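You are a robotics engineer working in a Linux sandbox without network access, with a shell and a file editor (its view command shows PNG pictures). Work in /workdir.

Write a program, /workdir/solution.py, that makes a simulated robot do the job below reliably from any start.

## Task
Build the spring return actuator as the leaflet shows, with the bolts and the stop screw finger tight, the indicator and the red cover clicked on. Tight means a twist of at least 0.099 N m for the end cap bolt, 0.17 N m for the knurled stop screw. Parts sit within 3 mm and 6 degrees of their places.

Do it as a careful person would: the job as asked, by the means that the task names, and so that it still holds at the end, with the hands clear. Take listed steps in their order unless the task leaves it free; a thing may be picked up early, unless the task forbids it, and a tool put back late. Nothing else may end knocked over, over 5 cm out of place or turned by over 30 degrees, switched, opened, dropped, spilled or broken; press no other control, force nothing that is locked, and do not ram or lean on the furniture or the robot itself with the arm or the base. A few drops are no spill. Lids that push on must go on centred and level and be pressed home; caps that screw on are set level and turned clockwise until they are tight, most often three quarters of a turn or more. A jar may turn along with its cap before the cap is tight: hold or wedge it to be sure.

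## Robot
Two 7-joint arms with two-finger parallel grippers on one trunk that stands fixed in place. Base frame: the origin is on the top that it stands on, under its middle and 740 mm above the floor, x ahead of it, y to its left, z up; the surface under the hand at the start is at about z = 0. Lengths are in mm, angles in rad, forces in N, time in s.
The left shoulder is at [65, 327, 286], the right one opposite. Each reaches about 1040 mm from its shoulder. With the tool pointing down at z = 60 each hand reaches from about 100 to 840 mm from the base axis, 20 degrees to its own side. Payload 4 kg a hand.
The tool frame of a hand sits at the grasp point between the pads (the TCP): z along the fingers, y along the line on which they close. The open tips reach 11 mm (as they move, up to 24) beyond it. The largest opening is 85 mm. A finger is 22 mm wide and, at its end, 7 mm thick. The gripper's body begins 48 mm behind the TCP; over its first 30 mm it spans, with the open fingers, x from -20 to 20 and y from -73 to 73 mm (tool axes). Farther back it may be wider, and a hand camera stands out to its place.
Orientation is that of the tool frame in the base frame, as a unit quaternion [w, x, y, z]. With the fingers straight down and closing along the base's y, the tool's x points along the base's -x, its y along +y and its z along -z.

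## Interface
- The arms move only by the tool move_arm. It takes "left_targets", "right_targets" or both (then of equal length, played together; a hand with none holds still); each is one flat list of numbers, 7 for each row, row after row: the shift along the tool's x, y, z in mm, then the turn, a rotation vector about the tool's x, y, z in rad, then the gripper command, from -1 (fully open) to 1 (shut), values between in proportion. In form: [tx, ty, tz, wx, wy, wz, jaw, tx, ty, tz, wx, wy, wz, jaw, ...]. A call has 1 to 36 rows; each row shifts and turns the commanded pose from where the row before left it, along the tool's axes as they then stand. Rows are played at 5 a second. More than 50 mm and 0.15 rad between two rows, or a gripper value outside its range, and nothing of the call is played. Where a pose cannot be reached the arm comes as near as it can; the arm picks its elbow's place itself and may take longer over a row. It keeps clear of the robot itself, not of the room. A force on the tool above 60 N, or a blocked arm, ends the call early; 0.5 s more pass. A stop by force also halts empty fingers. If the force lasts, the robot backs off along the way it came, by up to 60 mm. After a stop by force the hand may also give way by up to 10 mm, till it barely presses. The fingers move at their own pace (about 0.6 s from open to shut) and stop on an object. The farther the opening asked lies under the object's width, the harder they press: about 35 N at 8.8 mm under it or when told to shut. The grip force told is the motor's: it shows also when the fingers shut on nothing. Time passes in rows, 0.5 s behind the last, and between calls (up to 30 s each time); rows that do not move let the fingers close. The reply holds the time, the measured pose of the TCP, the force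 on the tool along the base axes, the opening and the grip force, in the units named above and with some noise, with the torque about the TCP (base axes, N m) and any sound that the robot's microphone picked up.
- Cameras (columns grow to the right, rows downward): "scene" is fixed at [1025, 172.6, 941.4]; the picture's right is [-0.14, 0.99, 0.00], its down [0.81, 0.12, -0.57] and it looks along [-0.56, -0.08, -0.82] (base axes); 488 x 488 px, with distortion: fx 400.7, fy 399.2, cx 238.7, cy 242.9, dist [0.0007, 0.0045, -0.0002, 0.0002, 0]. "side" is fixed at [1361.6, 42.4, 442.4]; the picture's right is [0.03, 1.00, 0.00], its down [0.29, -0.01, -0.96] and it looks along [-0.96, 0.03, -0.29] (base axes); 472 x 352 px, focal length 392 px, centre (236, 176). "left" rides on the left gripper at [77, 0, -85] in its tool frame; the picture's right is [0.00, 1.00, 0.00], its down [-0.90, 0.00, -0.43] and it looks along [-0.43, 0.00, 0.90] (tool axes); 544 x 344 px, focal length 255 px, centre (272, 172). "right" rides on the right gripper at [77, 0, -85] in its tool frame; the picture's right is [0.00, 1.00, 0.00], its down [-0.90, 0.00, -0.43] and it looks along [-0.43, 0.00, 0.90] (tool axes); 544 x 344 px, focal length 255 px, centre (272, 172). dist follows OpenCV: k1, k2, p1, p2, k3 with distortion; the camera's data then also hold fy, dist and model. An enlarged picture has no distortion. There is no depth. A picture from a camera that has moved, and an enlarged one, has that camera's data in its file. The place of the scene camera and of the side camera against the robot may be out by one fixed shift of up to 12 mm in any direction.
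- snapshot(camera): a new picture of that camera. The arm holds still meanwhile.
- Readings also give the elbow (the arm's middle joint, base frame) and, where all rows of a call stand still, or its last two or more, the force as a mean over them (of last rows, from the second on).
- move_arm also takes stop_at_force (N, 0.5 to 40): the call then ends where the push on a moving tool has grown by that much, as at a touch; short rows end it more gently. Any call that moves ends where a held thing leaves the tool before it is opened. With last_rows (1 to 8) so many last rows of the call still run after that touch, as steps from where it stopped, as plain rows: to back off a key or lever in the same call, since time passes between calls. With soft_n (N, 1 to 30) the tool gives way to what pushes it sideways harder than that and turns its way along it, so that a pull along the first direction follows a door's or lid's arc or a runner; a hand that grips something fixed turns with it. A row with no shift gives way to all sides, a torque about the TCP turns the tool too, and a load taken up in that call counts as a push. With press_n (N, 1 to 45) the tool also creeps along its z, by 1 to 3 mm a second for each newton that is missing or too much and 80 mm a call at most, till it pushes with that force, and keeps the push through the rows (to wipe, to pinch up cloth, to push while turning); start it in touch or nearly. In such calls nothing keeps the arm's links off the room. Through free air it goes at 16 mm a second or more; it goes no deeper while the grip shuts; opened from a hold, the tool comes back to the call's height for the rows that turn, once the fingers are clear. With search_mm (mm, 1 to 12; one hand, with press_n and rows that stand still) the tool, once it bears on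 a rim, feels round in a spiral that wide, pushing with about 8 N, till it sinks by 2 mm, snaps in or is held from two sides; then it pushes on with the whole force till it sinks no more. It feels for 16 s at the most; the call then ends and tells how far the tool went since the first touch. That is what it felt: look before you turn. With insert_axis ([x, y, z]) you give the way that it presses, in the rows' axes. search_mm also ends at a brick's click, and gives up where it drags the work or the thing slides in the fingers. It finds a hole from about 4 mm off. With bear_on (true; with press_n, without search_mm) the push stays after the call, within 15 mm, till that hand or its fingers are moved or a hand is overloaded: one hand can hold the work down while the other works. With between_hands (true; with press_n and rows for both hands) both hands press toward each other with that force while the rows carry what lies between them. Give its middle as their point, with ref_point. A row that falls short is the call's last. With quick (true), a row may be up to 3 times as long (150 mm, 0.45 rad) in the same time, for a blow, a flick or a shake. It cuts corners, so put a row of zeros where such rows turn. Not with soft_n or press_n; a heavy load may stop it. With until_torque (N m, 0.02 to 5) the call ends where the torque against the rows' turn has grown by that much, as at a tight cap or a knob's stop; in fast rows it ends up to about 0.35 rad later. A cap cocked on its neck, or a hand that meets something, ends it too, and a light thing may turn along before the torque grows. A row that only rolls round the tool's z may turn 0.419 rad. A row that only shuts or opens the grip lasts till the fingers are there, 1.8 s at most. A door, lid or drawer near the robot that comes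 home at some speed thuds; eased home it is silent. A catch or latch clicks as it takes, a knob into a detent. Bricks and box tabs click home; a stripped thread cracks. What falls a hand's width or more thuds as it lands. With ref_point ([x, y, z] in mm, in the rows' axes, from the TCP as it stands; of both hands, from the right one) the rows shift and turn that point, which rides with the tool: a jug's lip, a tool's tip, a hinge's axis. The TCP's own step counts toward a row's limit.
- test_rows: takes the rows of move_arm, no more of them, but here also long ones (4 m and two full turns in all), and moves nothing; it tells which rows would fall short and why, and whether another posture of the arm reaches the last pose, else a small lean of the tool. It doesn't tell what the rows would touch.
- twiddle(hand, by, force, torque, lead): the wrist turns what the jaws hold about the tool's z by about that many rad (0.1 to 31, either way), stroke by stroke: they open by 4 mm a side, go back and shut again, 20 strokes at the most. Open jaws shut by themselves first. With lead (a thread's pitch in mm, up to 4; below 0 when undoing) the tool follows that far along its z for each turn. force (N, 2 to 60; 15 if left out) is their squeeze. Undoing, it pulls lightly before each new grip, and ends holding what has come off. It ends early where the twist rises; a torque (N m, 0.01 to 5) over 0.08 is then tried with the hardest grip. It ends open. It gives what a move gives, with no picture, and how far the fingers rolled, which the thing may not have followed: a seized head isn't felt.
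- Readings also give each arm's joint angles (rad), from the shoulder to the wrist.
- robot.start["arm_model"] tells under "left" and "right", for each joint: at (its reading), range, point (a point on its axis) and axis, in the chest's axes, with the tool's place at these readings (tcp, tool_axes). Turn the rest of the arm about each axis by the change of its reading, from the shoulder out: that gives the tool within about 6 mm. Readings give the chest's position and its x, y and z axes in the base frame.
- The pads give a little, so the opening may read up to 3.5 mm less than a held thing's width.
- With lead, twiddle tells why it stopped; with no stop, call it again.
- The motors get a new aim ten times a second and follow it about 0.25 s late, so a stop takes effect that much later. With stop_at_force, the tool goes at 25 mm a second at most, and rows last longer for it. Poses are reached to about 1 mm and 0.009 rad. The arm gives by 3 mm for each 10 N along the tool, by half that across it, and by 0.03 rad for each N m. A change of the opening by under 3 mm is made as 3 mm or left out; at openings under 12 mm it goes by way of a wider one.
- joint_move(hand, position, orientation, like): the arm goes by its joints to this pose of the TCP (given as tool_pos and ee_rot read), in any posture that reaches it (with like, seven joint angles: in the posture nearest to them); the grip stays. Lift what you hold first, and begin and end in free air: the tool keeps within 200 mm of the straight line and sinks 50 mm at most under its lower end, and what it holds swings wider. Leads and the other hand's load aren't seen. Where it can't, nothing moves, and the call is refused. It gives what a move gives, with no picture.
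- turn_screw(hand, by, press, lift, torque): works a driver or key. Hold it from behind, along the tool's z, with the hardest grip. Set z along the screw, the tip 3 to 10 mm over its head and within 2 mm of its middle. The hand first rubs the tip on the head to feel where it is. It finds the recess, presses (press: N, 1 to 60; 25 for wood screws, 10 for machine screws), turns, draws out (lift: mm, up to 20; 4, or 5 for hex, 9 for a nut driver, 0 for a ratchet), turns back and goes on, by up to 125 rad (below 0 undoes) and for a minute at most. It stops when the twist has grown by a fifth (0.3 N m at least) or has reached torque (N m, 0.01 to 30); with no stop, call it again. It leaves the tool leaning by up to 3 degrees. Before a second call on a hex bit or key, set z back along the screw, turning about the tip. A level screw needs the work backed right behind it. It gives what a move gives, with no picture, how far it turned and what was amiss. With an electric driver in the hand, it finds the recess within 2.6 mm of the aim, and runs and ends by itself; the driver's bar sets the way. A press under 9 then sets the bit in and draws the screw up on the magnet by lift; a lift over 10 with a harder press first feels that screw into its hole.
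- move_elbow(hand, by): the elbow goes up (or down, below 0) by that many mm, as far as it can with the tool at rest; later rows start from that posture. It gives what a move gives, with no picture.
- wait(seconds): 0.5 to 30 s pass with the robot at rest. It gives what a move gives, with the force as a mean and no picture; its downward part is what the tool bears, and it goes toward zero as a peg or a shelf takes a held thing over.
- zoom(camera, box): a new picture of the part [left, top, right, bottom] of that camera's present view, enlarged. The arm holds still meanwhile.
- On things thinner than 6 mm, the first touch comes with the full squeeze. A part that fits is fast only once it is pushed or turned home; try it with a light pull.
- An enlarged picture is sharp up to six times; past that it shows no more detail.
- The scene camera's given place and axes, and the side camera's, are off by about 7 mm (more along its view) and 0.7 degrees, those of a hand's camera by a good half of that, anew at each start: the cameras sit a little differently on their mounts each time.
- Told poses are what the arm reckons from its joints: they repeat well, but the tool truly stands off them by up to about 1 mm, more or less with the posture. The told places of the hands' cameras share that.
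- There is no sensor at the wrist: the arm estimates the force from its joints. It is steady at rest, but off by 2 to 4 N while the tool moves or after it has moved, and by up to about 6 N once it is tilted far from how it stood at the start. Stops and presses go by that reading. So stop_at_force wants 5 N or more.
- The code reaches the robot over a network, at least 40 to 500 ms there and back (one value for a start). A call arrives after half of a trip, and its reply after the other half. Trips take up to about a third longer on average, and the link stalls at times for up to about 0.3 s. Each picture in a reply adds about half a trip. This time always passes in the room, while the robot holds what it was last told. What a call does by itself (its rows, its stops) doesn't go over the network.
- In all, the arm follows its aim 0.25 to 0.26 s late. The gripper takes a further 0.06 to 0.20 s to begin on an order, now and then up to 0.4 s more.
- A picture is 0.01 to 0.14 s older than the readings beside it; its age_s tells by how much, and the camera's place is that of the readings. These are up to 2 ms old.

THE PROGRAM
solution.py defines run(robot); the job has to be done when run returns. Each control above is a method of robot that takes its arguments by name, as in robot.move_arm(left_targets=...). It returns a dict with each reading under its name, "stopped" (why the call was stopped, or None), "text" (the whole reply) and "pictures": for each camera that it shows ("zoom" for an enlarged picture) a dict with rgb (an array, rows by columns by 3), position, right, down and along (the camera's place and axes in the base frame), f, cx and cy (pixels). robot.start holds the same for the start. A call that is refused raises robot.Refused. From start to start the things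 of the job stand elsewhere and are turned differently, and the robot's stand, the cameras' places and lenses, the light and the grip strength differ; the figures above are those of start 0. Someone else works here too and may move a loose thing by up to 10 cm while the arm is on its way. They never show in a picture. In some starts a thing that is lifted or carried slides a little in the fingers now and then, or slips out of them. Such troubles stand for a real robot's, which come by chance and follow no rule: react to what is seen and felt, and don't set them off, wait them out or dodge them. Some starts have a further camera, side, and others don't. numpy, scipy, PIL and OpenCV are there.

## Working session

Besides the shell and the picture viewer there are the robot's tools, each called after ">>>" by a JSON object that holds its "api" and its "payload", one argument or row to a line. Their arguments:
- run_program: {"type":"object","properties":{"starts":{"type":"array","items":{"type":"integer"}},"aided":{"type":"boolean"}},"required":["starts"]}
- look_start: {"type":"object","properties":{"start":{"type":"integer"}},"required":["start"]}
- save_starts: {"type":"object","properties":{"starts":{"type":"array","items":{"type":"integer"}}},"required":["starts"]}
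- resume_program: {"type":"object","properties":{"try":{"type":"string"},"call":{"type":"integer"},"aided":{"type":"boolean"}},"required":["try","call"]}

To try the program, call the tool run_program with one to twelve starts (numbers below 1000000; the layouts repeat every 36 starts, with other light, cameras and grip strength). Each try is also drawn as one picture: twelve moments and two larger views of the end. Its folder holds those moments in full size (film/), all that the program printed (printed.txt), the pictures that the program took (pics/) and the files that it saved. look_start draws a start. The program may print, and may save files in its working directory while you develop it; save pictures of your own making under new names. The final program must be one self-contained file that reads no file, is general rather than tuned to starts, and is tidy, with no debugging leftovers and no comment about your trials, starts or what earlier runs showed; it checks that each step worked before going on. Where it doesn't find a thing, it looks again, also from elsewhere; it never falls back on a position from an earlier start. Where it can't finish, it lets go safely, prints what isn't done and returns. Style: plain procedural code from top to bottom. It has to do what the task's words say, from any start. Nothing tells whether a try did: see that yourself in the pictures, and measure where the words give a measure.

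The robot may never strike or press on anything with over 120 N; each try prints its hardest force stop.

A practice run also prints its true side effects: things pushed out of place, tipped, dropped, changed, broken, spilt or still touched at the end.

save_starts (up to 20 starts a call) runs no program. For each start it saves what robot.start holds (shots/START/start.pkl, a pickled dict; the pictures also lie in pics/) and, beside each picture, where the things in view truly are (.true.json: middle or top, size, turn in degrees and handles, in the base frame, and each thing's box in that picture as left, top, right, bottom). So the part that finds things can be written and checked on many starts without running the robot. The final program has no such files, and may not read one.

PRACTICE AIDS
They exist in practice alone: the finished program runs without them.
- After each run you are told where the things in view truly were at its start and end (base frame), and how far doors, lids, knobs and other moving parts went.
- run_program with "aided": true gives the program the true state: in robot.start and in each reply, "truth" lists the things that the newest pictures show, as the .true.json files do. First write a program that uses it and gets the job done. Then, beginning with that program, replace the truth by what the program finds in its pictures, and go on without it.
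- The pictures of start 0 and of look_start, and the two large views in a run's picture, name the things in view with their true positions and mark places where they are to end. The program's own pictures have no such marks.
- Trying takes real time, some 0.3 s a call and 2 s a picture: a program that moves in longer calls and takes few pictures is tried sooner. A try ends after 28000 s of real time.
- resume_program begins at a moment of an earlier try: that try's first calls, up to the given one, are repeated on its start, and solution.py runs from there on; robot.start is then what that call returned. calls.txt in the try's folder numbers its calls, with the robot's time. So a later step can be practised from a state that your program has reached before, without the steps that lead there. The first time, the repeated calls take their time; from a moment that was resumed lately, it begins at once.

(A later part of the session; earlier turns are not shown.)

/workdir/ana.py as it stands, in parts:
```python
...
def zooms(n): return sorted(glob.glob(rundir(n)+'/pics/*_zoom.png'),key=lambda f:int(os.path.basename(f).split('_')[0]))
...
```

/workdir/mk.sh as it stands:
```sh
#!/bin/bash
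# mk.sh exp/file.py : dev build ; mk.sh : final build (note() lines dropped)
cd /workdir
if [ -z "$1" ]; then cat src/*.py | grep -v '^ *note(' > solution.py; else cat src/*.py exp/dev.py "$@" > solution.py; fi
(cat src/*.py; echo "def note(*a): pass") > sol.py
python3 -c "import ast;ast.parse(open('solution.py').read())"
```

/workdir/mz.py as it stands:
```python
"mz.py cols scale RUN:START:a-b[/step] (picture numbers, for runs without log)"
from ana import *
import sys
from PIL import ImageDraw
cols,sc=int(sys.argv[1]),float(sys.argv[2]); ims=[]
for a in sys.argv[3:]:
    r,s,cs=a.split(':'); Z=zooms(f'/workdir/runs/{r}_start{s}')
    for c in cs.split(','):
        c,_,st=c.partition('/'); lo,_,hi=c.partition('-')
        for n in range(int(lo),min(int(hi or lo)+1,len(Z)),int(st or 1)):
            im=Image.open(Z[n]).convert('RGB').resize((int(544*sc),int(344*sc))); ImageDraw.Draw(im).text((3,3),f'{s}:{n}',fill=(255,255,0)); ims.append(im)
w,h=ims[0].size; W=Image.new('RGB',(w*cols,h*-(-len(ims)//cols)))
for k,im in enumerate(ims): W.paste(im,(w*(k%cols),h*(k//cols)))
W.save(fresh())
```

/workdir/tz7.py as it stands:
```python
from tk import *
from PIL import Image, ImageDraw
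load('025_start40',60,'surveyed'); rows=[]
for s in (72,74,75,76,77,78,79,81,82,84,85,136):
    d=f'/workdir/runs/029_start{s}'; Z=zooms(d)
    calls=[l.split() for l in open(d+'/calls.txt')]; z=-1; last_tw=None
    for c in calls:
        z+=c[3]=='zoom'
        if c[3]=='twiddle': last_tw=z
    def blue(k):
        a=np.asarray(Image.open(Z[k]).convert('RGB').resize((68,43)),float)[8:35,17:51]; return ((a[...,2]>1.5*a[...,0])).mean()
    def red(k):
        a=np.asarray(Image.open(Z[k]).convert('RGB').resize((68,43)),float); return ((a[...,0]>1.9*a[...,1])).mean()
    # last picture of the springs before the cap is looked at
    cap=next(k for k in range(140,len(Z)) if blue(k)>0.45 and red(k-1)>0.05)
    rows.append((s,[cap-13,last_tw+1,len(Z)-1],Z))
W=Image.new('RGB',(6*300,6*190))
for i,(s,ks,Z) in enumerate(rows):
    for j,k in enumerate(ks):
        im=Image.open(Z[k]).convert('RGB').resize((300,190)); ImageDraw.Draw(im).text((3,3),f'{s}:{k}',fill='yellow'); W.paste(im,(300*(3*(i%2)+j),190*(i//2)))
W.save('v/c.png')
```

>>> {"api": "resume_program", "payload": {
  "try": "030_start96",
  "call": 1409,
  "aided": false
}}

```text
start 96: the program ran to its end; ended at 3059 s after 32 calls; force stops 0; side effects: act end cap on the floor; picture: runs/031_start96/film.png
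truly, at the start (base frame, mm): actuator pinion middle [608.0, 184.0, 19.0], turned 45.0 degrees; pinion bush middle [645.0, 229.0, 23.0], turned 45.0 degrees; thrust collar middle [686.0, 262.0, 21.0], turned 45.0 degrees; actuator piston middle [533.0, 25.0, 18.0], turned -35.0 degrees; return spring middle [375.0, -210.0, 19.0], turned 50.0 degrees; return spring middle [328.0, -14.0, 25.0], turned 84.0 degrees; return spring middle [413.0, -180.0, 19.0], turned 119.0 degrees; return spring middle [303.0, 33.0, 19.0], turned 16.0 degrees; return spring middle [197.0, -217.0, 19.0], turned 143.0 degrees; return spring middle [280.0, 103.0, 19.0], turned 53.0 degrees; end cap seal middle [173.0, -32.0, 17.0], turned 45.0 degrees; actuator end cap middle [454.0, -100.0, 26.0], turned -57.0 degrees; sealing washer middle [553.0, 296.0, 16.0], turned 45.0 degrees; indicator cap middle [724.0, 300.0, 25.0], turned 45.0 degrees; end cap bolt middle [465.0, 310.0, 34.0], turned 45.0 degrees; end cap bolt middle [498.0, 342.0, 34.0], turned 45.0 degrees
truly, at the end (base frame, mm): actuator pinion middle [410.0, 156.0, 99.0], turned 45.0 degrees; pinion bush middle [433.0, 133.0, 100.0], turned 45.0 degrees; thrust collar middle [444.0, 122.0, 99.0], turned 45.0 degrees; actuator piston middle [400.0, 166.0, 125.0], turned 44.0 degrees; return spring middle [382.0, 148.0, 163.0], turned 108.0 degrees; return spring middle [394.0, 190.0, 163.0], turned -52.0 degrees; return spring middle [424.0, 159.0, 163.0], turned 147.0 degrees; return spring middle [406.0, 142.0, 163.0], turned 90.0 degrees; return spring middle [418.0, 183.0, 163.0], turned 142.0 degrees; return spring middle [375.0, 173.0, 163.0], turned 115.0 degrees; end cap seal middle [399.0, 166.0, 155.0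], turned -75.0 degrees; actuator end cap middle [1107.0, -761.0, -714.0], turned -19.0 degrees; sealing washer middle [551.0, 314.0, 12.0], turned 11.0 degrees; indicator cap middle [452.0, 114.0, 99.0], turned -135.0 degrees; end cap bolt middle [288.0, 222.0, 5.0], turned -123.0 degrees; end cap bolt middle [400.0, 115.0, 170.0], turned 59.0 degrees
measured indicator [0.13673042 0.68894698 4.18664127] [-0.45776502 -0.36682882  4.55096702] 0.86
press right 47 35.9 -0.9 
pushed indicator -0.3 (array([476.5145617 ,  89.91208613,  94.61364541]), array([[ 1.82898102e-01, -7.07550000e-01, -6.82585008e-01],
       [-1.83127415e-01, -7.06664000e-01,  6.83440818e-01],
       [-9.65925826e-01,  1.79524137e-16, -2.58819045e-01]]))
measured indicator [ 0.14572185 -0.08909095  0.26631129] [-0.98739551 -0.24862981  3.73758737] 0.83
checked
```

```bash
cd /workdir; ./mk.sh; cmp solution.py keep_final_E.py && echo "solution.py = final E"; ls runs | tail -2; ls runs/031_start96/film; tail -35 runs/031_start96/calls.txt | head -8
```

```text
solution.py = final E
030_start99
031_start96
00_0s.png
01_57s.png
02_147s.png
03_265s.png
04_453s.png
05_728s.png
06_1054s.png
07_1299s.png
08_1598s.png
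09_2092s.png
10_2595s.png
11_3059s.png
1407 2988.3 s joint_move
1408 2988.4 s zoom
1409 2996.5 s joint_move
1410 2996.6 s snapshot
1411 2997.5 s joint_move
1412 3002.4 s joint_move
1413 3003.2 s move_arm
1414 3003.3 s zoom
```

View /workdir/runs/031_start96/film.png

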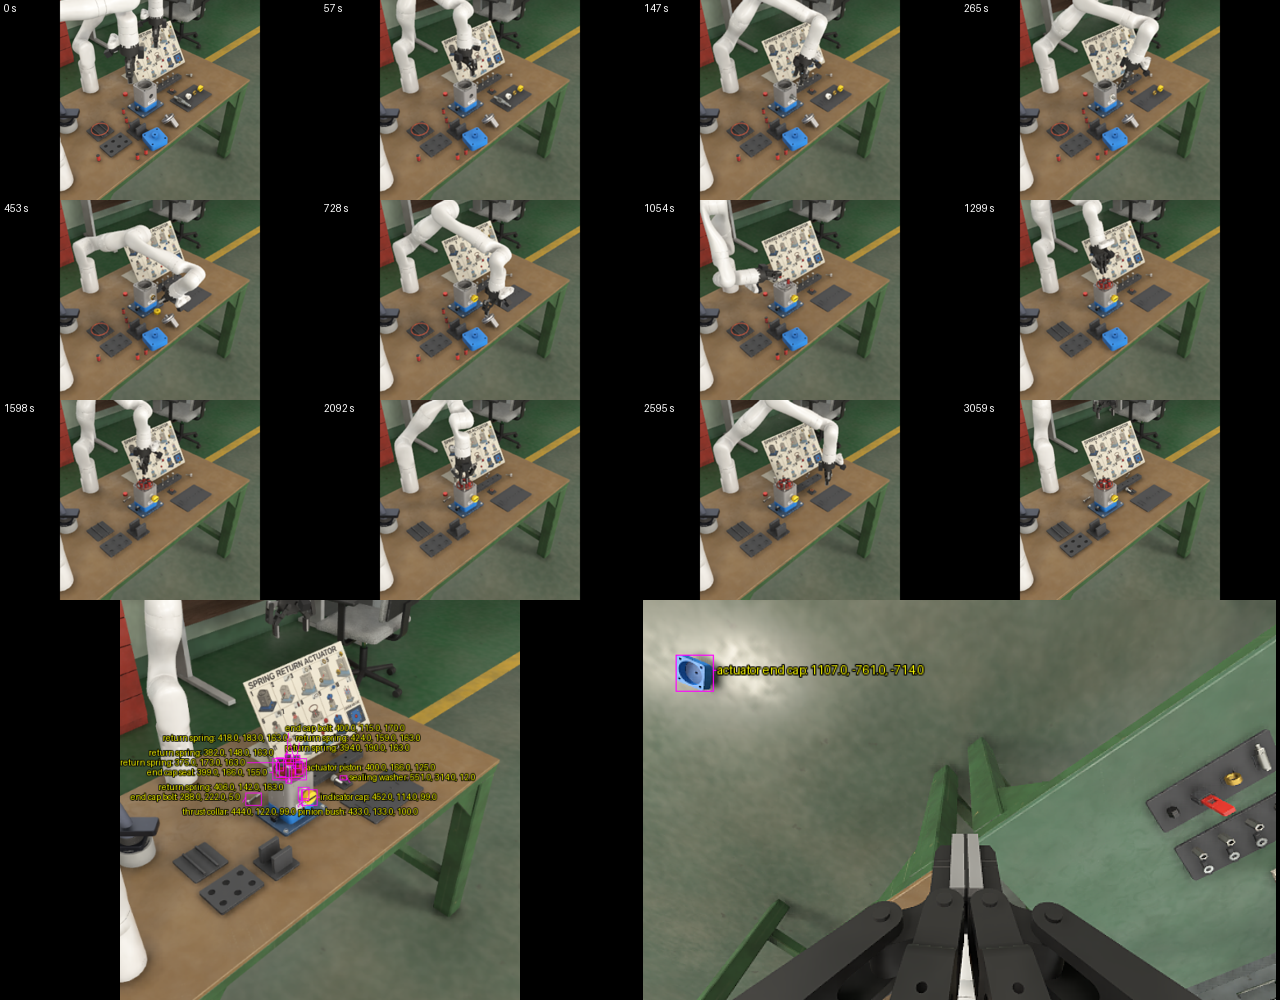

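```bash
cd /workdir; grep -c 'note(' solution.py; awk 'length>120' solution.py | wc -l; python3 -m pyflakes solution.py 2>&1 | head
```

```text
0
0
python3.13: No module named pyflakes
```

>>> {"api": "run_program", "payload": {
  "starts": [102,103,104,105,106,107,108,109,110,111,112,137],
  "aided": false
}}

```text
start 102: the program ran to its end; ended at 2294 s after 924 calls; force stops 0; side effects: none; picture: runs/032_start102/film.png
truly, at the start (base frame, mm): actuator pinion middle [573.0, 219.0, 19.0], turned 45.0 degrees; pinion bush middle [609.0, 265.0, 23.0], turned 45.0 degrees; thrust collar middle [650.0, 297.0, 21.0], turned 45.0 degrees; actuator piston middle [329.0, 329.0, 18.0], turned -46.0 degrees; return spring middle [453.0, 128.0, 19.0], turned 27.0 degrees; return spring middle [499.0, 55.0, 19.0], turned -26.0 degrees; return spring middle [263.0, 221.0, 19.0], turned -90.0 degrees; return spring middle [175.0, -247.0, 19.0], turned -63.0 degrees; return spring middle [219.0, -235.0, 19.0], turned 40.0 degrees; return spring middle [149.0, -157.0, 19.0], turned 23.0 degrees; end cap seal middle [138.0, 4.0, 17.0], turned 45.0 degrees; actuator end cap middle [147.0, 169.0, 26.0], turned -22.0 degrees; sealing washer middle [517.0, 331.0, 16.0], turned 45.0 degrees; indicator cap middle [689.0, 335.0, 25.0], turned 45.0 degrees; end cap bolt middle [430.0, 345.0, 34.0], turned 45.0 degrees; end cap bolt middle [462.0, 378.0, 34.0], turned 45.0 degrees
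truly, at the end (base frame, mm): actuator pinion middle [375.0, 191.0, 99.0], turned 45.0 degrees; pinion bush middle [398.0, 169.0, 100.0], turned 45.0 degrees; thrust collar middle [408.0, 158.0, 99.0], turned 45.0 degrees; actuator piston middle [365.0, 202.0, 125.0], turned 45.0 degrees; return spring middle [347.0, 184.0, 163.0], turned 28.0 degrees; return spring middle [388.0, 195.0, 163.0], turned -26.0 degrees; return spring middle [358.0, 226.0, 163.0], turned 119.0 degrees; return spring middle [382.0, 220.0, 163.0], turned -20.0 degrees; return spring middle [371.0, 178.0, 163.0], turned 23.0 degrees; actuator end cap middle [365.0, 202.0, 180.0], turned 45.0 degrees; sealing washer middle [364.0, 202.0, 205.0], turned 89.0 degrees; indicator cap middle [417.0, 149.0, 99.0], turned 45.0 degrees; end cap bolt middle [415.0, 202.0, 170.0], turned 83.0 degrees; end cap bolt middle [313.0, 202.0, 170.0], turned 13.0 degrees; end cap bolt middle [364.0, 253.0, 170.0], turned 22.0 degrees; end cap bolt middle [364.0, 151.0, 170.0], turned 72.0 degrees
Taking another way: it found no way there; nothing moved.
Taking another way: it found no way there; nothing moved.
Trying again: the fingers did not close on the washer.
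Trying again: the fingers did not close on the washer.
The actuator is built.

start 103: the program ran to its end; ended at 2323 s after 897 calls; force stops 0; side effects: none; picture: runs/032_start103/film.png
truly, at the start (base frame, mm): actuator pinion middle [573.0, 148.0, 19.0], turned 45.0 degrees; pinion bush middle [610.0, 194.0, 23.0], turned 45.0 degrees; thrust collar middle [651.0, 226.0, 21.0], turned 45.0 degrees; actuator piston middle [192.0, -256.0, 19.0], turned -53.0 degrees; return spring middle [320.0, -210.0, 19.0], turned -143.0 degrees; return spring middle [433.0, -142.0, 19.0], turned 26.0 degrees; return spring middle [502.0, -10.0, 19.0], turned 42.0 degrees; return spring middle [242.0, -11.0, 19.0], turned 16.0 degrees; return spring middle [32.0, -162.0, 19.0], turned -90.0 degrees; return spring middle [375.0, 2.0, 19.0], turned -35.0 degrees; end cap seal middle [138.0, -67.0, 17.0], turned 45.0 degrees; actuator end cap middle [194.0, 104.0, 26.0], turned -9.0 degrees; sealing washer middle [518.0, 260.0, 16.0], turned 45.0 degrees; indicator cap middle [689.0, 264.0, 25.0], turned 45.0 degrees; end cap bolt middle [430.0, 274.0, 34.0], turned 45.0 degrees; end cap bolt middle [462.0, 307.0, 34.0], turned 45.0 degrees
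truly, at the end (base frame, mm): actuator pinion middle [375.0, 120.0, 99.0], turned 45.0 degrees; pinion bush middle [398.0, 98.0, 100.0], turned 45.0 degrees; thrust collar middle [408.0, 87.0, 99.0], turned 45.0 degrees; actuator piston middle [365.0, 131.0, 125.0], turned 45.0 degrees; return spring middle [372.0, 106.0, 163.0], turned -68.0 degrees; return spring middle [347.0, 113.0, 163.0], turned 86.0 degrees; return spring middle [388.0, 124.0, 163.0], turned 72.0 degrees; return spring middle [340.0, 137.0, 163.0], turned 90.0 degrees; return spring middle [383.0, 148.0, 163.0], turned 90.0 degrees; return spring middle [359.0, 155.0, 163.0], turned -61.0 degrees; end cap seal middle [364.0, 131.0, 152.0], turned 135.0 degrees; actuator end cap middle [365.0, 130.0, 180.0], turned 45.0 degrees; sealing washer middle [365.0, 131.0, 205.0], turned 16.0 degrees; indicator cap middle [417.0, 78.0, 99.0], turned 45.0 degrees; end cap bolt middle [313.0, 131.0, 170.0], turned -14.0 degrees; end cap bolt middle [415.0, 131.0, 170.0], turned 13.0 degrees
Trying again: a move was cut short (stopped in row 3 (left hand): the held thing left the tool; the commanded pose is now the measured one).
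The actuator is built.

start 104: the program ran to its end; ended at 2187 s after 930 calls; force stops 0; side effects: none; picture: runs/032_start104/film.png
truly, at the start (base frame, mm): actuator pinion middle [573.0, 148.0, 19.0], turned 45.0 degrees; pinion bush middle [610.0, 194.0, 23.0], turned 45.0 degrees; thrust collar middle [651.0, 226.0, 21.0], turned 45.0 degrees; actuator piston middle [444.0, -17.0, 18.0], turned 90.0 degrees; return spring middle [305.0, -127.0, 19.0], turned -88.0 degrees; return spring middle [324.0, -229.0, 19.0], turned -52.0 degrees; return spring middle [460.0, 85.0, 19.0], turned 68.0 degrees; return spring middle [361.0, -194.0, 19.0], turned 171.0 degrees; return spring middle [210.0, -100.0, 19.0], turned 173.0 degrees; return spring middle [497.0, -89.0, 19.0], turned 75.0 degrees; end cap seal middle [138.0, -67.0, 17.0], turned 45.0 degrees; actuator end cap middle [215.0, 60.0, 26.0], turned -37.0 degrees; sealing washer middle [518.0, 260.0, 16.0], turned 45.0 degrees; indicator cap middle [689.0, 264.0, 25.0], turned 45.0 degrees; end cap bolt middle [430.0, 274.0, 34.0], turned 45.0 degrees; end cap bolt middle [462.0, 307.0, 34.0], turned 45.0 degrees
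truly, at the end (base frame, mm): actuator pinion middle [375.0, 120.0, 100.0], turned 45.0 degrees; pinion bush middle [398.0, 98.0, 100.0], turned 45.0 degrees; thrust collar middle [408.0, 87.0, 99.0], turned 45.0 degrees; actuator piston middle [365.0, 130.0, 125.0], turned 45.0 degrees; return spring middle [371.0, 107.0, 163.0], turned 1.0 degrees; return spring middle [341.0, 137.0, 163.0], turned 23.0 degrees; return spring middle [347.0, 113.0, 163.0], turned 86.0 degrees; return spring middle [358.0, 155.0, 163.0], turned -84.0 degrees; return spring middle [388.0, 124.0, 163.0], turned 105.0 degrees; end cap seal middle [364.0, 131.0, 152.0], turned 165.0 degrees; actuator end cap middle [364.0, 131.0, 180.0], turned 45.0 degrees; sealing washer middle [364.0, 131.0, 206.0], turned 61.0 degrees; indicator cap middle [417.0, 78.0, 99.0], turned 45.0 degrees; end cap bolt middle [364.0, 80.0, 170.0], turned 65.0 degrees; end cap bolt middle [364.0, 182.0, 170.0], turned 24.0 degrees; end cap bolt middle [415.0, 131.0, 170.0], turned 83.0 degrees
The actuator is built.

start 105: the program ran to its end; ended at 2173 s after 850 calls; force stops 0; side effects: none; picture: runs/032_start105/film.png
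truly, at the start (base frame, mm): actuator pinion middle [573.0, 148.0, 19.0], turned 45.0 degrees; pinion bush middle [610.0, 194.0, 23.0], turned 45.0 degrees; thrust collar middle [651.0, 226.0, 21.0], turned 45.0 degrees; actuator piston middle [450.0, 22.0, 18.0], turned -48.0 degrees; return spring middle [525.0, -35.0, 19.0], turned -21.0 degrees; return spring middle [426.0, -135.0, 19.0], turned -112.0 degrees; return spring middle [202.0, 58.0, 19.0], turned -36.0 degrees; return spring middle [422.0, -35.0, 19.0], turned -46.0 degrees; return spring middle [34.0, -231.0, 19.0], turned 85.0 degrees; return spring middle [306.0, 12.0, 19.0], turned 69.0 degrees; end cap seal middle [138.0, -67.0, 17.0], turned 45.0 degrees; actuator end cap middle [110.0, 109.0, 26.0], turned -113.0 degrees; sealing washer middle [518.0, 260.0, 16.0], turned 45.0 degrees; indicator cap middle [689.0, 264.0, 25.0], turned 45.0 degrees; end cap bolt middle [430.0, 274.0, 34.0], turned 45.0 degrees; end cap bolt middle [462.0, 307.0, 34.0], turned 45.0 degrees
truly, at the end (base frame, mm): actuator pinion middle [375.0, 120.0, 99.0], turned 45.0 degrees; pinion bush middle [397.0, 98.0, 100.0], turned 45.0 degrees; thrust collar middle [408.0, 87.0, 99.0], turned 45.0 degrees; actuator piston middle [364.0, 130.0, 125.0], turned 45.0 degrees; return spring middle [388.0, 124.0, 163.0], turned 9.0 degrees; return spring middle [358.0, 154.0, 163.0], turned -22.0 degrees; return spring middle [340.0, 137.0, 163.0], turned 38.0 degrees; return spring middle [347.0, 113.0, 163.0], turned 14.0 degrees; return spring middle [382.0, 148.0, 163.0], turned -11.0 degrees; return spring middle [370.0, 106.0, 163.0], turned 144.0 degrees; end cap seal middle [365.0, 131.0, 152.0], turned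 165.0 degrees; actuator end cap middle [364.0, 131.0, 180.0], turned -135.0 degrees; sealing washer middle [364.0, 131.0, 205.0], turned 58.0 degrees; indicator cap middle [417.0, 78.0, 99.0], turned 45.0 degrees; end cap bolt middle [364.0, 182.0, 170.0], turned 4.0 degrees; end cap bolt middle [364.0, 80.0, 170.0], turned 60.0 degrees
The actuator is built.

start 106: the program ran to its end; ended at 2363 s after 862 calls; force stops 0; side effects: none; picture: runs/032_start106/film.png
truly, at the start (base frame, mm): actuator pinion middle [573.0, 149.0, 19.0], turned 45.0 degrees; pinion bush middle [609.0, 194.0, 23.0], turned 45.0 degrees; thrust collar middle [650.0, 227.0, 21.0], turned 45.0 degrees; actuator piston middle [411.0, -147.0, 18.0], turned 47.0 degrees; return spring middle [154.0, -189.0, 19.0], turned -131.0 degrees; return spring middle [242.0, 9.0, 19.0], turned 27.0 degrees; return spring middle [122.0, -216.0, 19.0], turned -100.0 degrees; return spring middle [187.0, 43.0, 19.0], turned -102.0 degrees; return spring middle [444.0, 3.0, 19.0], turned -84.0 degrees; return spring middle [265.0, -216.0, 19.0], turned -10.0 degrees; end cap seal middle [138.0, -67.0, 17.0], turned 45.0 degrees; actuator end cap middle [208.0, 188.0, 26.0], turned -6.0 degrees; sealing washer middle [517.0, 260.0, 16.0], turned 45.0 degrees; indicator cap middle [689.0, 265.0, 25.0], turned 45.0 degrees; end cap bolt middle [430.0, 275.0, 34.0], turned 45.0 degrees; end cap bolt middle [462.0, 307.0, 34.0], turned 45.0 degrees
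truly, at the end (base frame, mm): actuator pinion middle [375.0, 120.0, 99.0], turned 45.0 degrees; pinion bush middle [398.0, 98.0, 100.0], turned 45.0 degrees; thrust collar middle [408.0, 87.0, 99.0], turned 45.0 degrees; actuator piston middle [365.0, 131.0, 125.0], turned 45.0 degrees; return spring middle [340.0, 137.0, 163.0], turned -178.0 degrees; return spring middle [347.0, 113.0, 163.0], turned 88.0 degrees; return spring middle [382.0, 149.0, 163.0], turned -145.0 degrees; return spring middle [372.0, 106.0, 163.0], turned -27.0 degrees; return spring middle [388.0, 124.0, 163.0], turned -84.0 degrees; return spring middle [358.0, 154.0, 163.0], turned 99.0 degrees; end cap seal middle [365.0, 131.0, 152.0], turned -136.0 degrees; actuator end cap middle [364.0, 131.0, 180.0], turned 45.0 degrees; sealing washer middle [364.0, 131.0, 205.0], turned 60.0 degrees; indicator cap middle [417.0, 78.0, 99.0], turned 45.0 degrees; end cap bolt middle [313.0, 131.0, 170.0], turned 48.0 degrees; end cap bolt middle [415.0, 131.0, 170.0], turned 16.0 degrees
The actuator is built.

start 107: the program ran to its end; ended at 2262 s after 855 calls; force stops 0; side effects: none; picture: runs/032_start107/film.png
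truly, at the start (base frame, mm): actuator pinion middle [573.0, 219.0, 19.0], turned 45.0 degrees; pinion bush middle [609.0, 265.0, 23.0], turned 45.0 degrees; thrust collar middle [650.0, 297.0, 21.0], turned 45.0 degrees; actuator piston middle [293.0, 3.0, 51.0], turned -129.0 degrees; return spring middle [298.0, -119.0, 19.0], turned -10.0 degrees; return spring middle [129.0, -157.0, 19.0], turned 9.0 degrees; return spring middle [348.0, -154.0, 19.0], turned 107.0 degrees; return spring middle [456.0, 70.0, 19.0], turned 123.0 degrees; return spring middle [62.0, 51.0, 19.0], turned -68.0 degrees; return spring middle [500.0, 82.0, 19.0], turned 90.0 degrees; end cap seal middle [145.0, -3.0, 17.0], turned 45.0 degrees; actuator end cap middle [143.0, 182.0, 26.0], turned 26.0 degrees; sealing washer middle [517.0, 331.0, 16.0], turned 45.0 degrees; indicator cap middle [689.0, 335.0, 25.0], turned 45.0 degrees; end cap bolt middle [430.0, 345.0, 34.0], turned 45.0 degrees; end cap bolt middle [462.0, 378.0, 34.0], turned 45.0 degrees
truly, at the end (base frame, mm): actuator pinion middle [375.0, 191.0, 99.0], turned 45.0 degrees; pinion bush middle [398.0, 169.0, 100.0], turned 45.0 degrees; thrust collar middle [408.0, 158.0, 99.0], turned 45.0 degrees; actuator piston middle [365.0, 202.0, 125.0], turned 45.0 degrees; return spring middle [371.0, 178.0, 163.0], turned 64.0 degrees; return spring middle [340.0, 208.0, 163.0], turned 24.0 degrees; return spring middle [358.0, 226.0, 163.0], turned -147.0 degrees; return spring middle [347.0, 185.0, 163.0], turned -178.0 degrees; return spring middle [382.0, 219.0, 163.0], turned -99.0 degrees; return spring middle [388.0, 196.0, 163.0], turned 90.0 degrees; end cap seal middle [365.0, 201.0, 152.0], turned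 -16.0 degrees; actuator end cap middle [364.0, 202.0, 180.0], turned 45.0 degrees; sealing washer middle [364.0, 201.0, 205.0], turned 74.0 degrees; indicator cap middle [417.0, 149.0, 99.0], turned 45.0 degrees; end cap bolt middle [313.0, 202.0, 170.0], turned 2.0 degrees; end cap bolt middle [415.0, 202.0, 170.0], turned 29.0 degrees
The actuator is built.

start 108: the program ran to its end; ended at 2223 s after 883 calls; force stops 0; side effects: none; picture: runs/032_start108/film.png
truly, at the start (base frame, mm): actuator pinion middle [573.0, 219.0, 19.0], turned 45.0 degrees; pinion bush middle [609.0, 265.0, 23.0], turned 45.0 degrees; thrust collar middle [650.0, 297.0, 21.0], turned 45.0 degrees; actuator piston middle [334.0, 34.0, 51.0], turned 74.0 degrees; return spring middle [358.0, -152.0, 19.0], turned 172.0 degrees; return spring middle [182.0, 138.0, 19.0], turned 29.0 degrees; return spring middle [211.0, 93.0, 19.0], turned 28.0 degrees; return spring middle [381.0, -96.0, 19.0], turned 130.0 degrees; return spring middle [442.0, 44.0, 19.0], turned 138.0 degrees; return spring middle [274.0, -159.0, 19.0], turned -136.0 degrees; end cap seal middle [138.0, 4.0, 17.0], turned 45.0 degrees; actuator end cap middle [497.0, 116.0, 26.0], turned -38.0 degrees; sealing washer middle [517.0, 331.0, 16.0], turned 45.0 degrees; indicator cap middle [689.0, 335.0, 25.0], turned 45.0 degrees; end cap bolt middle [430.0, 345.0, 34.0], turned 45.0 degrees; end cap bolt middle [462.0, 378.0, 34.0], turned 45.0 degrees
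truly, at the end (base frame, mm): actuator pinion middle [375.0, 191.0, 99.0], turned 45.0 degrees; pinion bush middle [398.0, 169.0, 100.0], turned 45.0 degrees; thrust collar middle [408.0, 158.0, 99.0], turned 45.0 degrees; actuator piston middle [365.0, 202.0, 125.0], turned 45.0 degrees; return spring middle [358.0, 226.0, 163.0], turned -83.0 degrees; return spring middle [341.0, 208.0, 163.0], turned 103.0 degrees; return spring middle [347.0, 184.0, 163.0], turned -171.0 degrees; return spring middle [389.0, 195.0, 163.0], turned 168.0 degrees; return spring middle [371.0, 177.0, 163.0], turned -76.0 degrees; end cap seal middle [365.0, 202.0, 152.0], turned -135.0 degrees; actuator end cap middle [364.0, 202.0, 180.0], turned -45.0 degrees; sealing washer middle [364.0, 202.0, 205.0], turned 59.0 degrees; indicator cap middle [417.0, 149.0, 99.0], turned 45.0 degrees; end cap bolt middle [313.0, 202.0, 170.0], turned 67.0 degrees; end cap bolt middle [415.0, 202.0, 170.0], turned 87.0 degrees; end cap bolt middle [364.0, 151.0, 170.0], turned 69.0 degrees
The actuator is built.

start 109: the program ran to its end; ended at 2327 s after 931 calls; force stops 0; side effects: none; picture: runs/032_start109/film.png
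truly, at the start (base frame, mm): actuator pinion middle [573.0, 149.0, 19.0], turned 45.0 degrees; pinion bush middle [609.0, 194.0, 23.0], turned 45.0 degrees; thrust collar middle [650.0, 227.0, 21.0], turned 45.0 degrees; actuator piston middle [489.0, 61.0, 18.0], turned -173.0 degrees; return spring middle [467.0, -85.0, 19.0], turned 127.0 degrees; return spring middle [131.0, 71.0, 19.0], turned -138.0 degrees; return spring middle [315.0, -150.0, 19.0], turned -86.0 degrees; return spring middle [456.0, -124.0, 19.0], turned 3.0 degrees; return spring middle [292.0, 18.0, 19.0], turned 168.0 degrees; return spring middle [237.0, 55.0, 19.0], turned 0.0 degrees; end cap seal middle [138.0, -67.0, 17.0], turned 45.0 degrees; actuator end cap middle [167.0, 175.0, 26.0], turned -163.0 degrees; sealing washer middle [517.0, 260.0, 16.0], turned 45.0 degrees; indicator cap middle [689.0, 265.0, 25.0], turned 45.0 degrees; end cap bolt middle [430.0, 275.0, 34.0], turned 45.0 degrees; end cap bolt middle [462.0, 307.0, 34.0], turned 45.0 degrees
truly, at the end (base frame, mm): actuator pinion middle [375.0, 120.0, 99.0], turned 45.0 degrees; pinion bush middle [398.0, 98.0, 100.0], turned 45.0 degrees; thrust collar middle [408.0, 87.0, 99.0], turned -135.0 degrees; actuator piston middle [365.0, 131.0, 125.0], turned 45.0 degrees; return spring middle [388.0, 124.0, 163.0], turned 158.0 degrees; return spring middle [359.0, 155.0, 163.0], turned 17.0 degrees; return spring middle [347.0, 113.0, 163.0], turned 63.0 degrees; return spring middle [371.0, 106.0, 163.0], turned -117.0 degrees; end cap seal middle [364.0, 131.0, 152.0], turned -136.0 degrees; actuator end cap middle [364.0, 130.0, 180.0], turned -135.0 degrees; sealing washer middle [364.0, 130.0,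 205.0], turned 61.0 degrees; indicator cap middle [417.0, 78.0, 99.0], turned 45.0 degrees; end cap bolt middle [313.0, 131.0, 170.0], turned 49.0 degrees; end cap bolt middle [415.0, 131.0, 170.0], turned 13.0 degrees; end cap bolt middle [364.0, 80.0, 170.0], turned 55.0 degrees; end cap bolt middle [364.0, 182.0, 170.0], turned 10.0 degrees
Trying again: a move was cut short (stopped (left hand): the held thing left the tool; the commanded pose is now the measured one).
The actuator is built.

start 110: the program ran to its end; ended at 2209 s after 910 calls; force stops 0; side effects: none; picture: runs/032_start110/film.png
truly, at the start (base frame, mm): actuator pinion middle [573.0, 219.0, 19.0], turned 45.0 degrees; pinion bush middle [609.0, 265.0, 23.0], turned 45.0 degrees; thrust collar middle [650.0, 297.0, 21.0], turned 45.0 degrees; actuator piston middle [335.0, 44.0, 50.0], turned 153.0 degrees; return spring middle [185.0, -215.0, 19.0], turned 134.0 degrees; return spring middle [117.0, -107.0, 19.0], turned 166.0 degrees; return spring middle [459.0, -51.0, 19.0], turned -68.0 degrees; return spring middle [447.0, 59.0, 19.0], turned -179.0 degrees; return spring middle [196.0, 250.0, 19.0], turned 97.0 degrees; return spring middle [462.0, 193.0, 19.0], turned -23.0 degrees; end cap seal middle [138.0, 4.0, 17.0], turned 45.0 degrees; actuator end cap middle [141.0, 165.0, 26.0], turned -146.0 degrees; sealing washer middle [517.0, 331.0, 16.0], turned 45.0 degrees; indicator cap middle [689.0, 335.0, 25.0], turned 45.0 degrees; end cap bolt middle [430.0, 345.0, 34.0], turned 45.0 degrees; end cap bolt middle [462.0, 378.0, 34.0], turned 45.0 degrees
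truly, at the end (base frame, mm): actuator pinion middle [375.0, 191.0, 99.0], turned 45.0 degrees; pinion bush middle [398.0, 169.0, 100.0], turned 45.0 degrees; thrust collar middle [408.0, 158.0, 99.0], turned 45.0 degrees; actuator piston middle [364.0, 201.0, 125.0], turned 45.0 degrees; return spring middle [371.0, 178.0, 163.0], turned 52.0 degrees; return spring middle [340.0, 207.0, 163.0], turned -88.0 degrees; return spring middle [389.0, 195.0, 163.0], turned -38.0 degrees; return spring middle [347.0, 184.0, 163.0], turned -119.0 degrees; return spring middle [382.0, 219.0, 163.0], turned -129.0 degrees; return spring middle [358.0, 225.0, 163.0], turned 9.0 degrees; end cap seal middle [364.0, 202.0, 152.0], turned -135.0 degrees; actuator end cap middle [364.0, 201.0, 180.0], turned -135.0 degrees; sealing washer middle [365.0, 201.0, 205.0], turned 60.0 degrees; indicator cap middle [417.0, 149.0, 99.0], turned 45.0 degrees; end cap bolt middle [313.0, 202.0, 170.0], turned 65.0 degrees; end cap bolt middle [415.0, 202.0, 170.0], turned 27.0 degrees
Trying again: a move was cut short (stopped (left hand): the held thing left the tool; the commanded pose is now the measured one).
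The actuator is built.

start 111: the program ran to its end; ended at 1699 s after 848 calls; force stops 0; side effects: none; picture: runs/032_start111/film.png
truly, at the start (base frame, mm): actuator pinion middle [608.0, 184.0, 19.0], turned 45.0 degrees; pinion bush middle [645.0, 229.0, 23.0], turned 45.0 degrees; thrust collar middle [686.0, 262.0, 21.0], turned 45.0 degrees; actuator piston middle [230.0, 283.0, 18.0], turned 63.0 degrees; return spring middle [402.0, 62.0, 19.0], turned 71.0 degrees; return spring middle [281.0, -25.0, 19.0], turned 113.0 degrees; return spring middle [495.0, 69.0, 19.0], turned 17.0 degrees; return spring middle [336.0, -178.0, 19.0], turned -110.0 degrees; return spring middle [579.0, 75.0, 19.0], turned -8.0 degrees; return spring middle [368.0, -31.0, 25.0], turned -86.0 degrees; end cap seal middle [173.0, -32.0, 17.0], turned 45.0 degrees; actuator end cap middle [313.0, 51.0, 26.0], turned 45.0 degrees; sealing washer middle [553.0, 296.0, 16.0], turned 45.0 degrees; indicator cap middle [724.0, 300.0, 25.0], turned 45.0 degrees; end cap bolt middle [465.0, 310.0, 34.0], turned 45.0 degrees; end cap bolt middle [498.0, 342.0, 34.0], turned 45.0 degrees
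truly, at the end (base frame, mm): actuator pinion middle [410.0, 156.0, 100.0], turned 45.0 degrees; pinion bush middle [433.0, 133.0, 100.0], turned 45.0 degrees; thrust collar middle [443.0, 123.0, 99.0], turned 45.0 degrees; actuator piston middle [400.0, 166.0, 125.0], turned 45.0 degrees; return spring middle [394.0, 190.0, 163.0], turned -81.0 degrees; return spring middle [418.0, 183.0, 163.0], turned 80.0 degrees; return spring middle [383.0, 148.0, 163.0], turned 46.0 degrees; return spring middle [376.0, 173.0, 163.0], turned -35.0 degrees; return spring middle [424.0, 159.0, 163.0], turned 65.0 degrees; return spring middle [407.0, 142.0, 163.0], turned -72.0 degrees; end cap seal middle [140.0, -40.0, 10.0], turned 57.0 degrees; actuator end cap middle [313.0, 51.0, 26.0], turned 45.0 degrees; sealing washer middle [553.0, 296.0, 16.0], turned 45.0 degrees; indicator cap middle [452.0, 114.0, 99.0], turned 45.0 degrees; end cap bolt middle [465.0, 310.0, 34.0], turned 45.0 degrees; end cap bolt middle [498.0, 342.0, 34.0], turned 45.0 degrees
Trying again: the fingers did not close on the seal.
Trying again: a move was cut short (stopped in row 3 (left hand): the held thing left the tool; the commanded pose is now the measured one).
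Trying again: the fingers did not close on the seal.
Trying again: the fingers did not close on the seal.
Trying again: the fingers did not close on the seal.
Trying again: the fingers did not close on the seal.
Trying again: the fingers did not close on the seal.
Trying again: the fingers did not close on the seal.
Trying again: the fingers did not close on the seal.
Trying again: the fingers did not close on the seal.
Trying again: the fingers did not close on the seal.
Trying again: the fingers did not close on the seal.
Trying again: the fingers did not close on the seal.
Stopped: the seal could not be fitted.
Not done: seal, end cap, bolts, washer, stop screw, cover, last check.

start 112: the program ran to its end; ended at 2671 s after 1033 calls; force stops 0; side effects: none; picture: runs/032_start112/film.png
truly, at the start (base frame, mm): actuator pinion middle [573.0, 148.0, 19.0], turned 45.0 degrees; pinion bush middle [610.0, 194.0, 23.0], turned 45.0 degrees; thrust collar middle [651.0, 226.0, 21.0], turned 45.0 degrees; actuator piston middle [242.0, -286.0, 18.0], turned 62.0 degrees; return spring middle [243.0, -2.0, 19.0], turned -161.0 degrees; return spring middle [62.0, -201.0, 19.0], turned -135.0 degrees; return spring middle [408.0, 13.0, 19.0], turned 171.0 degrees; return spring middle [228.0, 63.0, 19.0], turned -131.0 degrees; return spring middle [463.0, -31.0, 19.0], turned -47.0 degrees; return spring middle [576.0, 53.0, 19.0], turned -142.0 degrees; end cap seal middle [133.0, -62.0, 17.0], turned 46.0 degrees; actuator end cap middle [203.0, 174.0, 26.0], turned -14.0 degrees; sealing washer middle [518.0, 260.0, 16.0], turned 45.0 degrees; indicator cap middle [689.0, 264.0, 25.0], turned 45.0 degrees; end cap bolt middle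 [430.0, 274.0, 34.0], turned 45.0 degrees; end cap bolt middle [462.0, 307.0, 34.0], turned 45.0 degrees
truly, at the end (base frame, mm): actuator pinion middle [375.0, 120.0, 100.0], turned 45.0 degrees; pinion bush middle [398.0, 98.0, 100.0], turned 45.0 degrees; thrust collar middle [408.0, 87.0, 99.0], turned -135.0 degrees; actuator piston middle [364.0, 131.0, 125.0], turned 45.0 degrees; return spring middle [370.0, 107.0, 163.0], turned -87.0 degrees; return spring middle [382.0, 148.0, 163.0], turned -10.0 degrees; return spring middle [358.0, 155.0, 163.0], turned -114.0 degrees; return spring middle [347.0, 114.0, 163.0], turned 13.0 degrees; return spring middle [389.0, 125.0, 163.0], turned -142.0 degrees; end cap seal middle [364.0, 130.0, 152.0], turned 46.0 degrees; actuator end cap middle [364.0, 131.0, 180.0], turned -45.0 degrees; sealing washer middle [365.0, 131.0, 205.0], turned 60.0 degrees; indicator cap middle [417.0, 78.0, 99.0], turned 45.0 degrees; end cap bolt middle [313.0, 131.0, 170.0], turned -10.0 degrees; end cap bolt middle [415.0, 131.0, 170.0], turned -1.0 degrees; end cap bolt middle [364.0, 80.0, 170.0], turned 55.0 degrees
Trying again: a move was cut short (stopped in row 3 (left hand): the held thing left the tool; the commanded pose is now the measured one).
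Trying again: a move was cut short (stopped (left hand): the held thing left the tool; the commanded pose is now the measured one).
Trying again: a move was cut short (stopped (left hand): the held thing left the tool; the commanded pose is now the measured one).
Trying again: a move was cut short (stopped (left hand): the held thing left the tool; the commanded pose is now the measured one).
The actuator is built.

start 137: the program ran to its end; ended at 2127 s after 867 calls; force stops 0; side effects: none; picture: runs/032_start137/film.png
truly, at the start (base frame, mm): actuator pinion middle [608.0, 184.0, 19.0], turned 45.0 degrees; pinion bush middle [645.0, 229.0, 23.0], turned 45.0 degrees; thrust collar middle [686.0, 262.0, 21.0], turned 45.0 degrees; actuator piston middle [284.0, 249.0, 18.0], turned 118.0 degrees; return spring middle [446.0, 68.0, 19.0], turned -112.0 degrees; return spring middle [169.0, -166.0, 19.0], turned -30.0 degrees; return spring middle [526.0, 39.0, 19.0], turned 71.0 degrees; return spring middle [491.0, -92.0, 19.0], turned 142.0 degrees; return spring middle [497.0, -37.0, 19.0], turned -162.0 degrees; return spring middle [352.0, -61.0, 25.0], turned -120.0 degrees; end cap seal middle [172.0, -26.0, 17.0], turned 45.0 degrees; actuator end cap middle [252.0, 77.0, 26.0], turned -115.0 degrees; sealing washer middle [553.0, 296.0, 16.0], turned 45.0 degrees; indicator cap middle [724.0, 300.0, 25.0], turned 45.0 degrees; end cap bolt middle [465.0, 310.0, 34.0], turned 45.0 degrees; end cap bolt middle [498.0, 342.0, 34.0], turned 45.0 degrees
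truly, at the end (base frame, mm): actuator pinion middle [410.0, 156.0, 99.0], turned 45.0 degrees; pinion bush middle [433.0, 133.0, 100.0], turned 45.0 degrees; thrust collar middle [443.0, 123.0, 99.0], turned 45.0 degrees; actuator piston middle [399.0, 166.0, 125.0], turned 47.0 degrees; return spring middle [407.0, 142.0, 163.0], turned -50.0 degrees; return spring middle [416.0, 185.0, 163.0], turned 2.0 degrees; return spring middle [424.0, 160.0, 163.0], turned 105.0 degrees; return spring middle [392.0, 190.0, 163.0], turned -126.0 degrees; return spring middle [383.0, 148.0, 163.0], turned -101.0 degrees; return spring middle [375.0, 172.0, 163.0], turned 62.0 degrees; end cap seal middle [400.0, 166.0, 152.0], turned 107.0 degrees; actuator end cap middle [399.0, 166.0, 180.0], turned -135.0 degrees; sealing washer middle [400.0, 167.0, 205.0], turned 74.0 degrees; indicator cap middle [452.0, 114.0, 99.0], turned 45.0 degrees; end cap bolt middle [399.0, 217.0, 170.0], turned 80.0 degrees; end cap bolt middle [399.0, 115.0, 170.0], turned 12.0 degrees
The actuator is built.
```

```bash
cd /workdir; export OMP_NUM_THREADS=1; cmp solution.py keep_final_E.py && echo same
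sed -i 's/for s in (72,74,75,76,77,78,79,81,82,84,85,136):/for s in (102,103,104,105,106,107,108,109,110,112,137):/; s/029_start/032_start/; s/\[cap-13,last_tw+1,len(Z)-1\]/[last_tw+1,max(k for k in range(last_tw,len(Z)) if red(k)>0.04),len(Z)-1]/' tz7.py; python3 tz7.py; for s in 102 103 104 105 106 107 108 109 110 111 112 137; do echo $s zooms $(grep -c zoom runs/032_start$s/calls.txt) twiddles $(grep -c twiddle runs/032_start$s/calls.txt); done
```

```text
same
102 zooms 253 twiddles 15
103 zooms 259 twiddles 15
104 zooms 255 twiddles 15
105 zooms 238 twiddles 15
106 zooms 240 twiddles 15
107 zooms 240 twiddles 15
108 zooms 248 twiddles 16
109 zooms 279 twiddles 15
110 zooms 264 twiddles 15
111 zooms 260 twiddles 0
112 zooms 324 twiddles 15
137 zooms 238 twiddles 15
```

View /workdir/v/c.png

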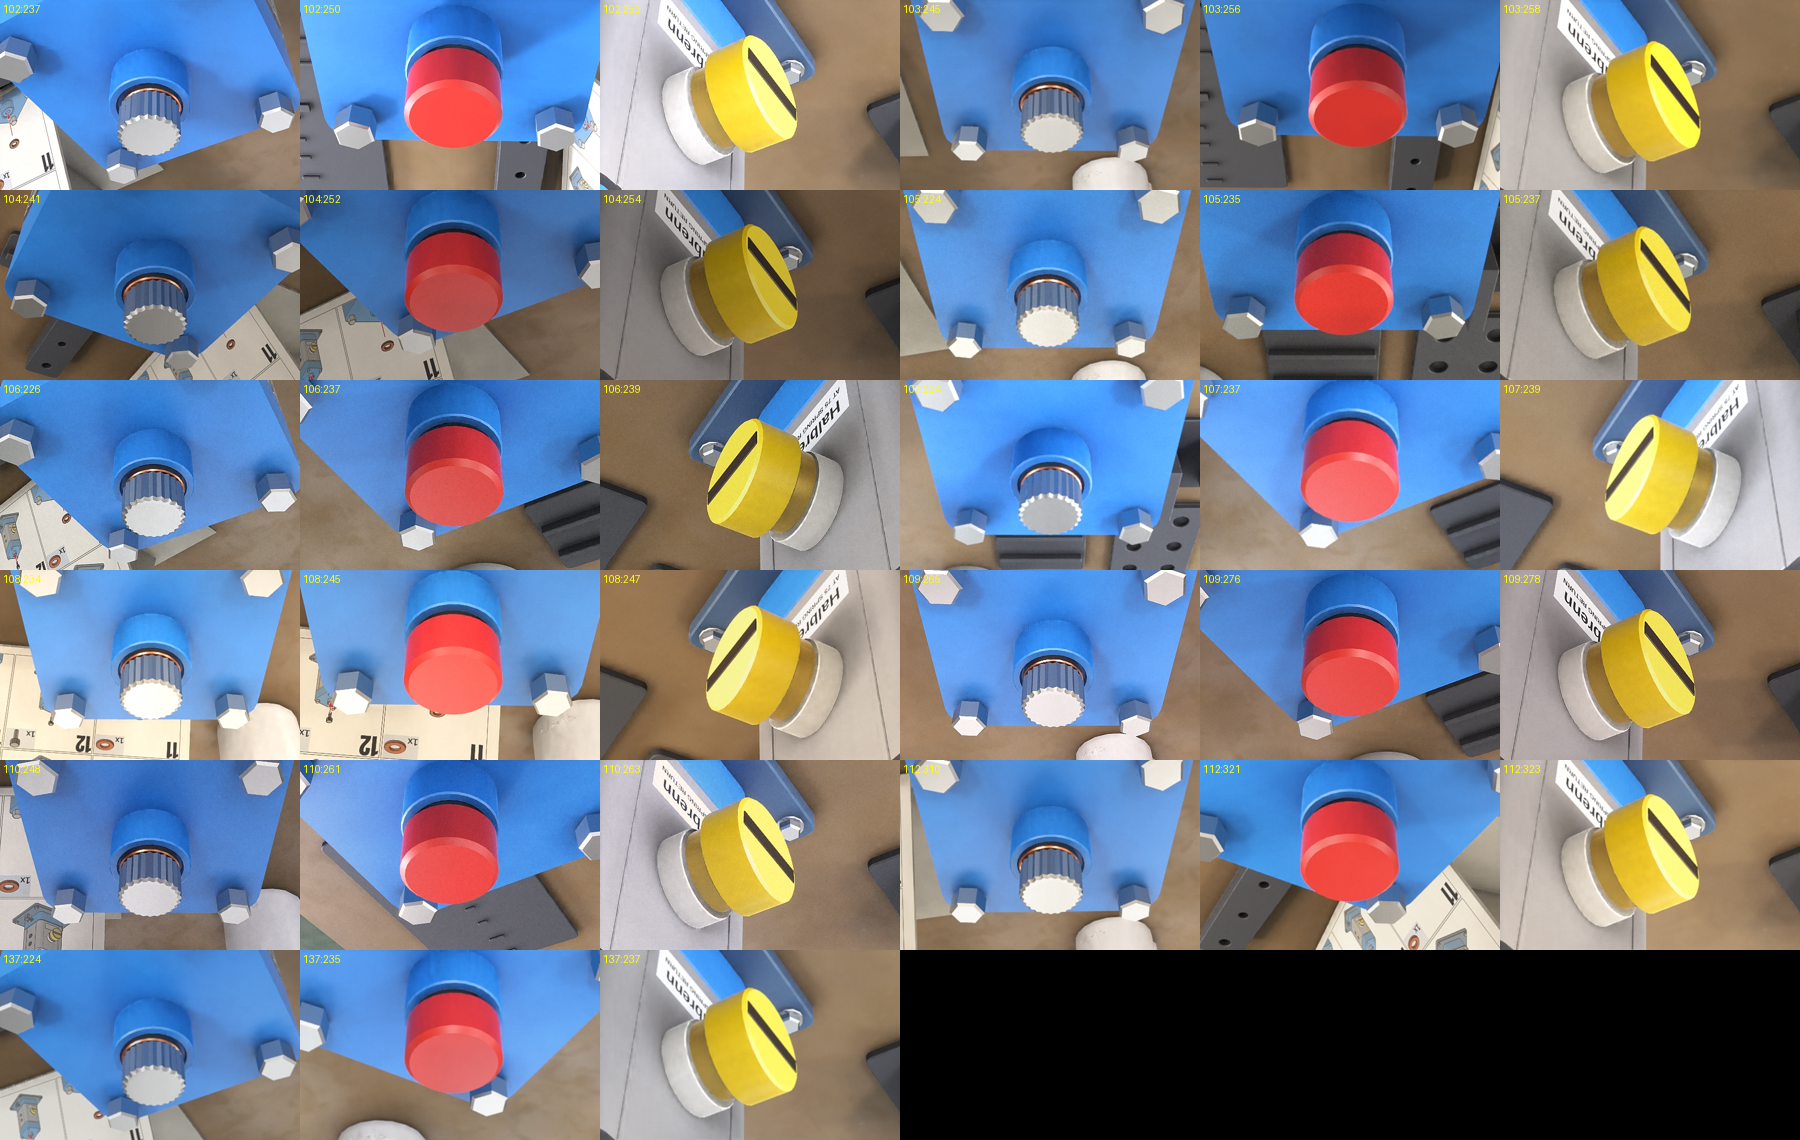

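```bash
cd /workdir; export OMP_NUM_THREADS=1; cat > tz9.py <<'E'
from tk import *
from PIL import Image, ImageDraw
W=Image.new('RGB',(6*300,4*190)); i=0
for s in (102,103,104,105,106,107,108,109,110,112,137):
    d=f'/workdir/runs/032_start{s}'; Z=zooms(d)
    def blue(k):
        a=np.asarray(Image.open(Z[k]).convert('RGB').resize((68,43)),float)[8:35,17:51]; return ((a[...,2]>1.5*a[...,0])).mean()
    def red(k):
        a=np.asarray(Image.open(Z[k]).convert('RGB').resize((68,43)),float); return ((a[...,0]>1.9*a[...,1])).mean()
    cap=next(k for k in range(130,len(Z)) if blue(k)>0.45 and red(k-1)>0.05)
    for k in (cap-14,cap-13):
        im=Image.open(Z[k]).convert('RGB').resize((300,190)); ImageDraw.Draw(im).text((3,3),f'{s}:{k}',fill='yellow'); W.paste(im,(300*(i%6),190*(i//6))); i+=1
W.save('v/c.png')
E
python3 tz9.py; python3 mz.py 6 0.42 032:111:150-259/2
```

```text
(no output)
```

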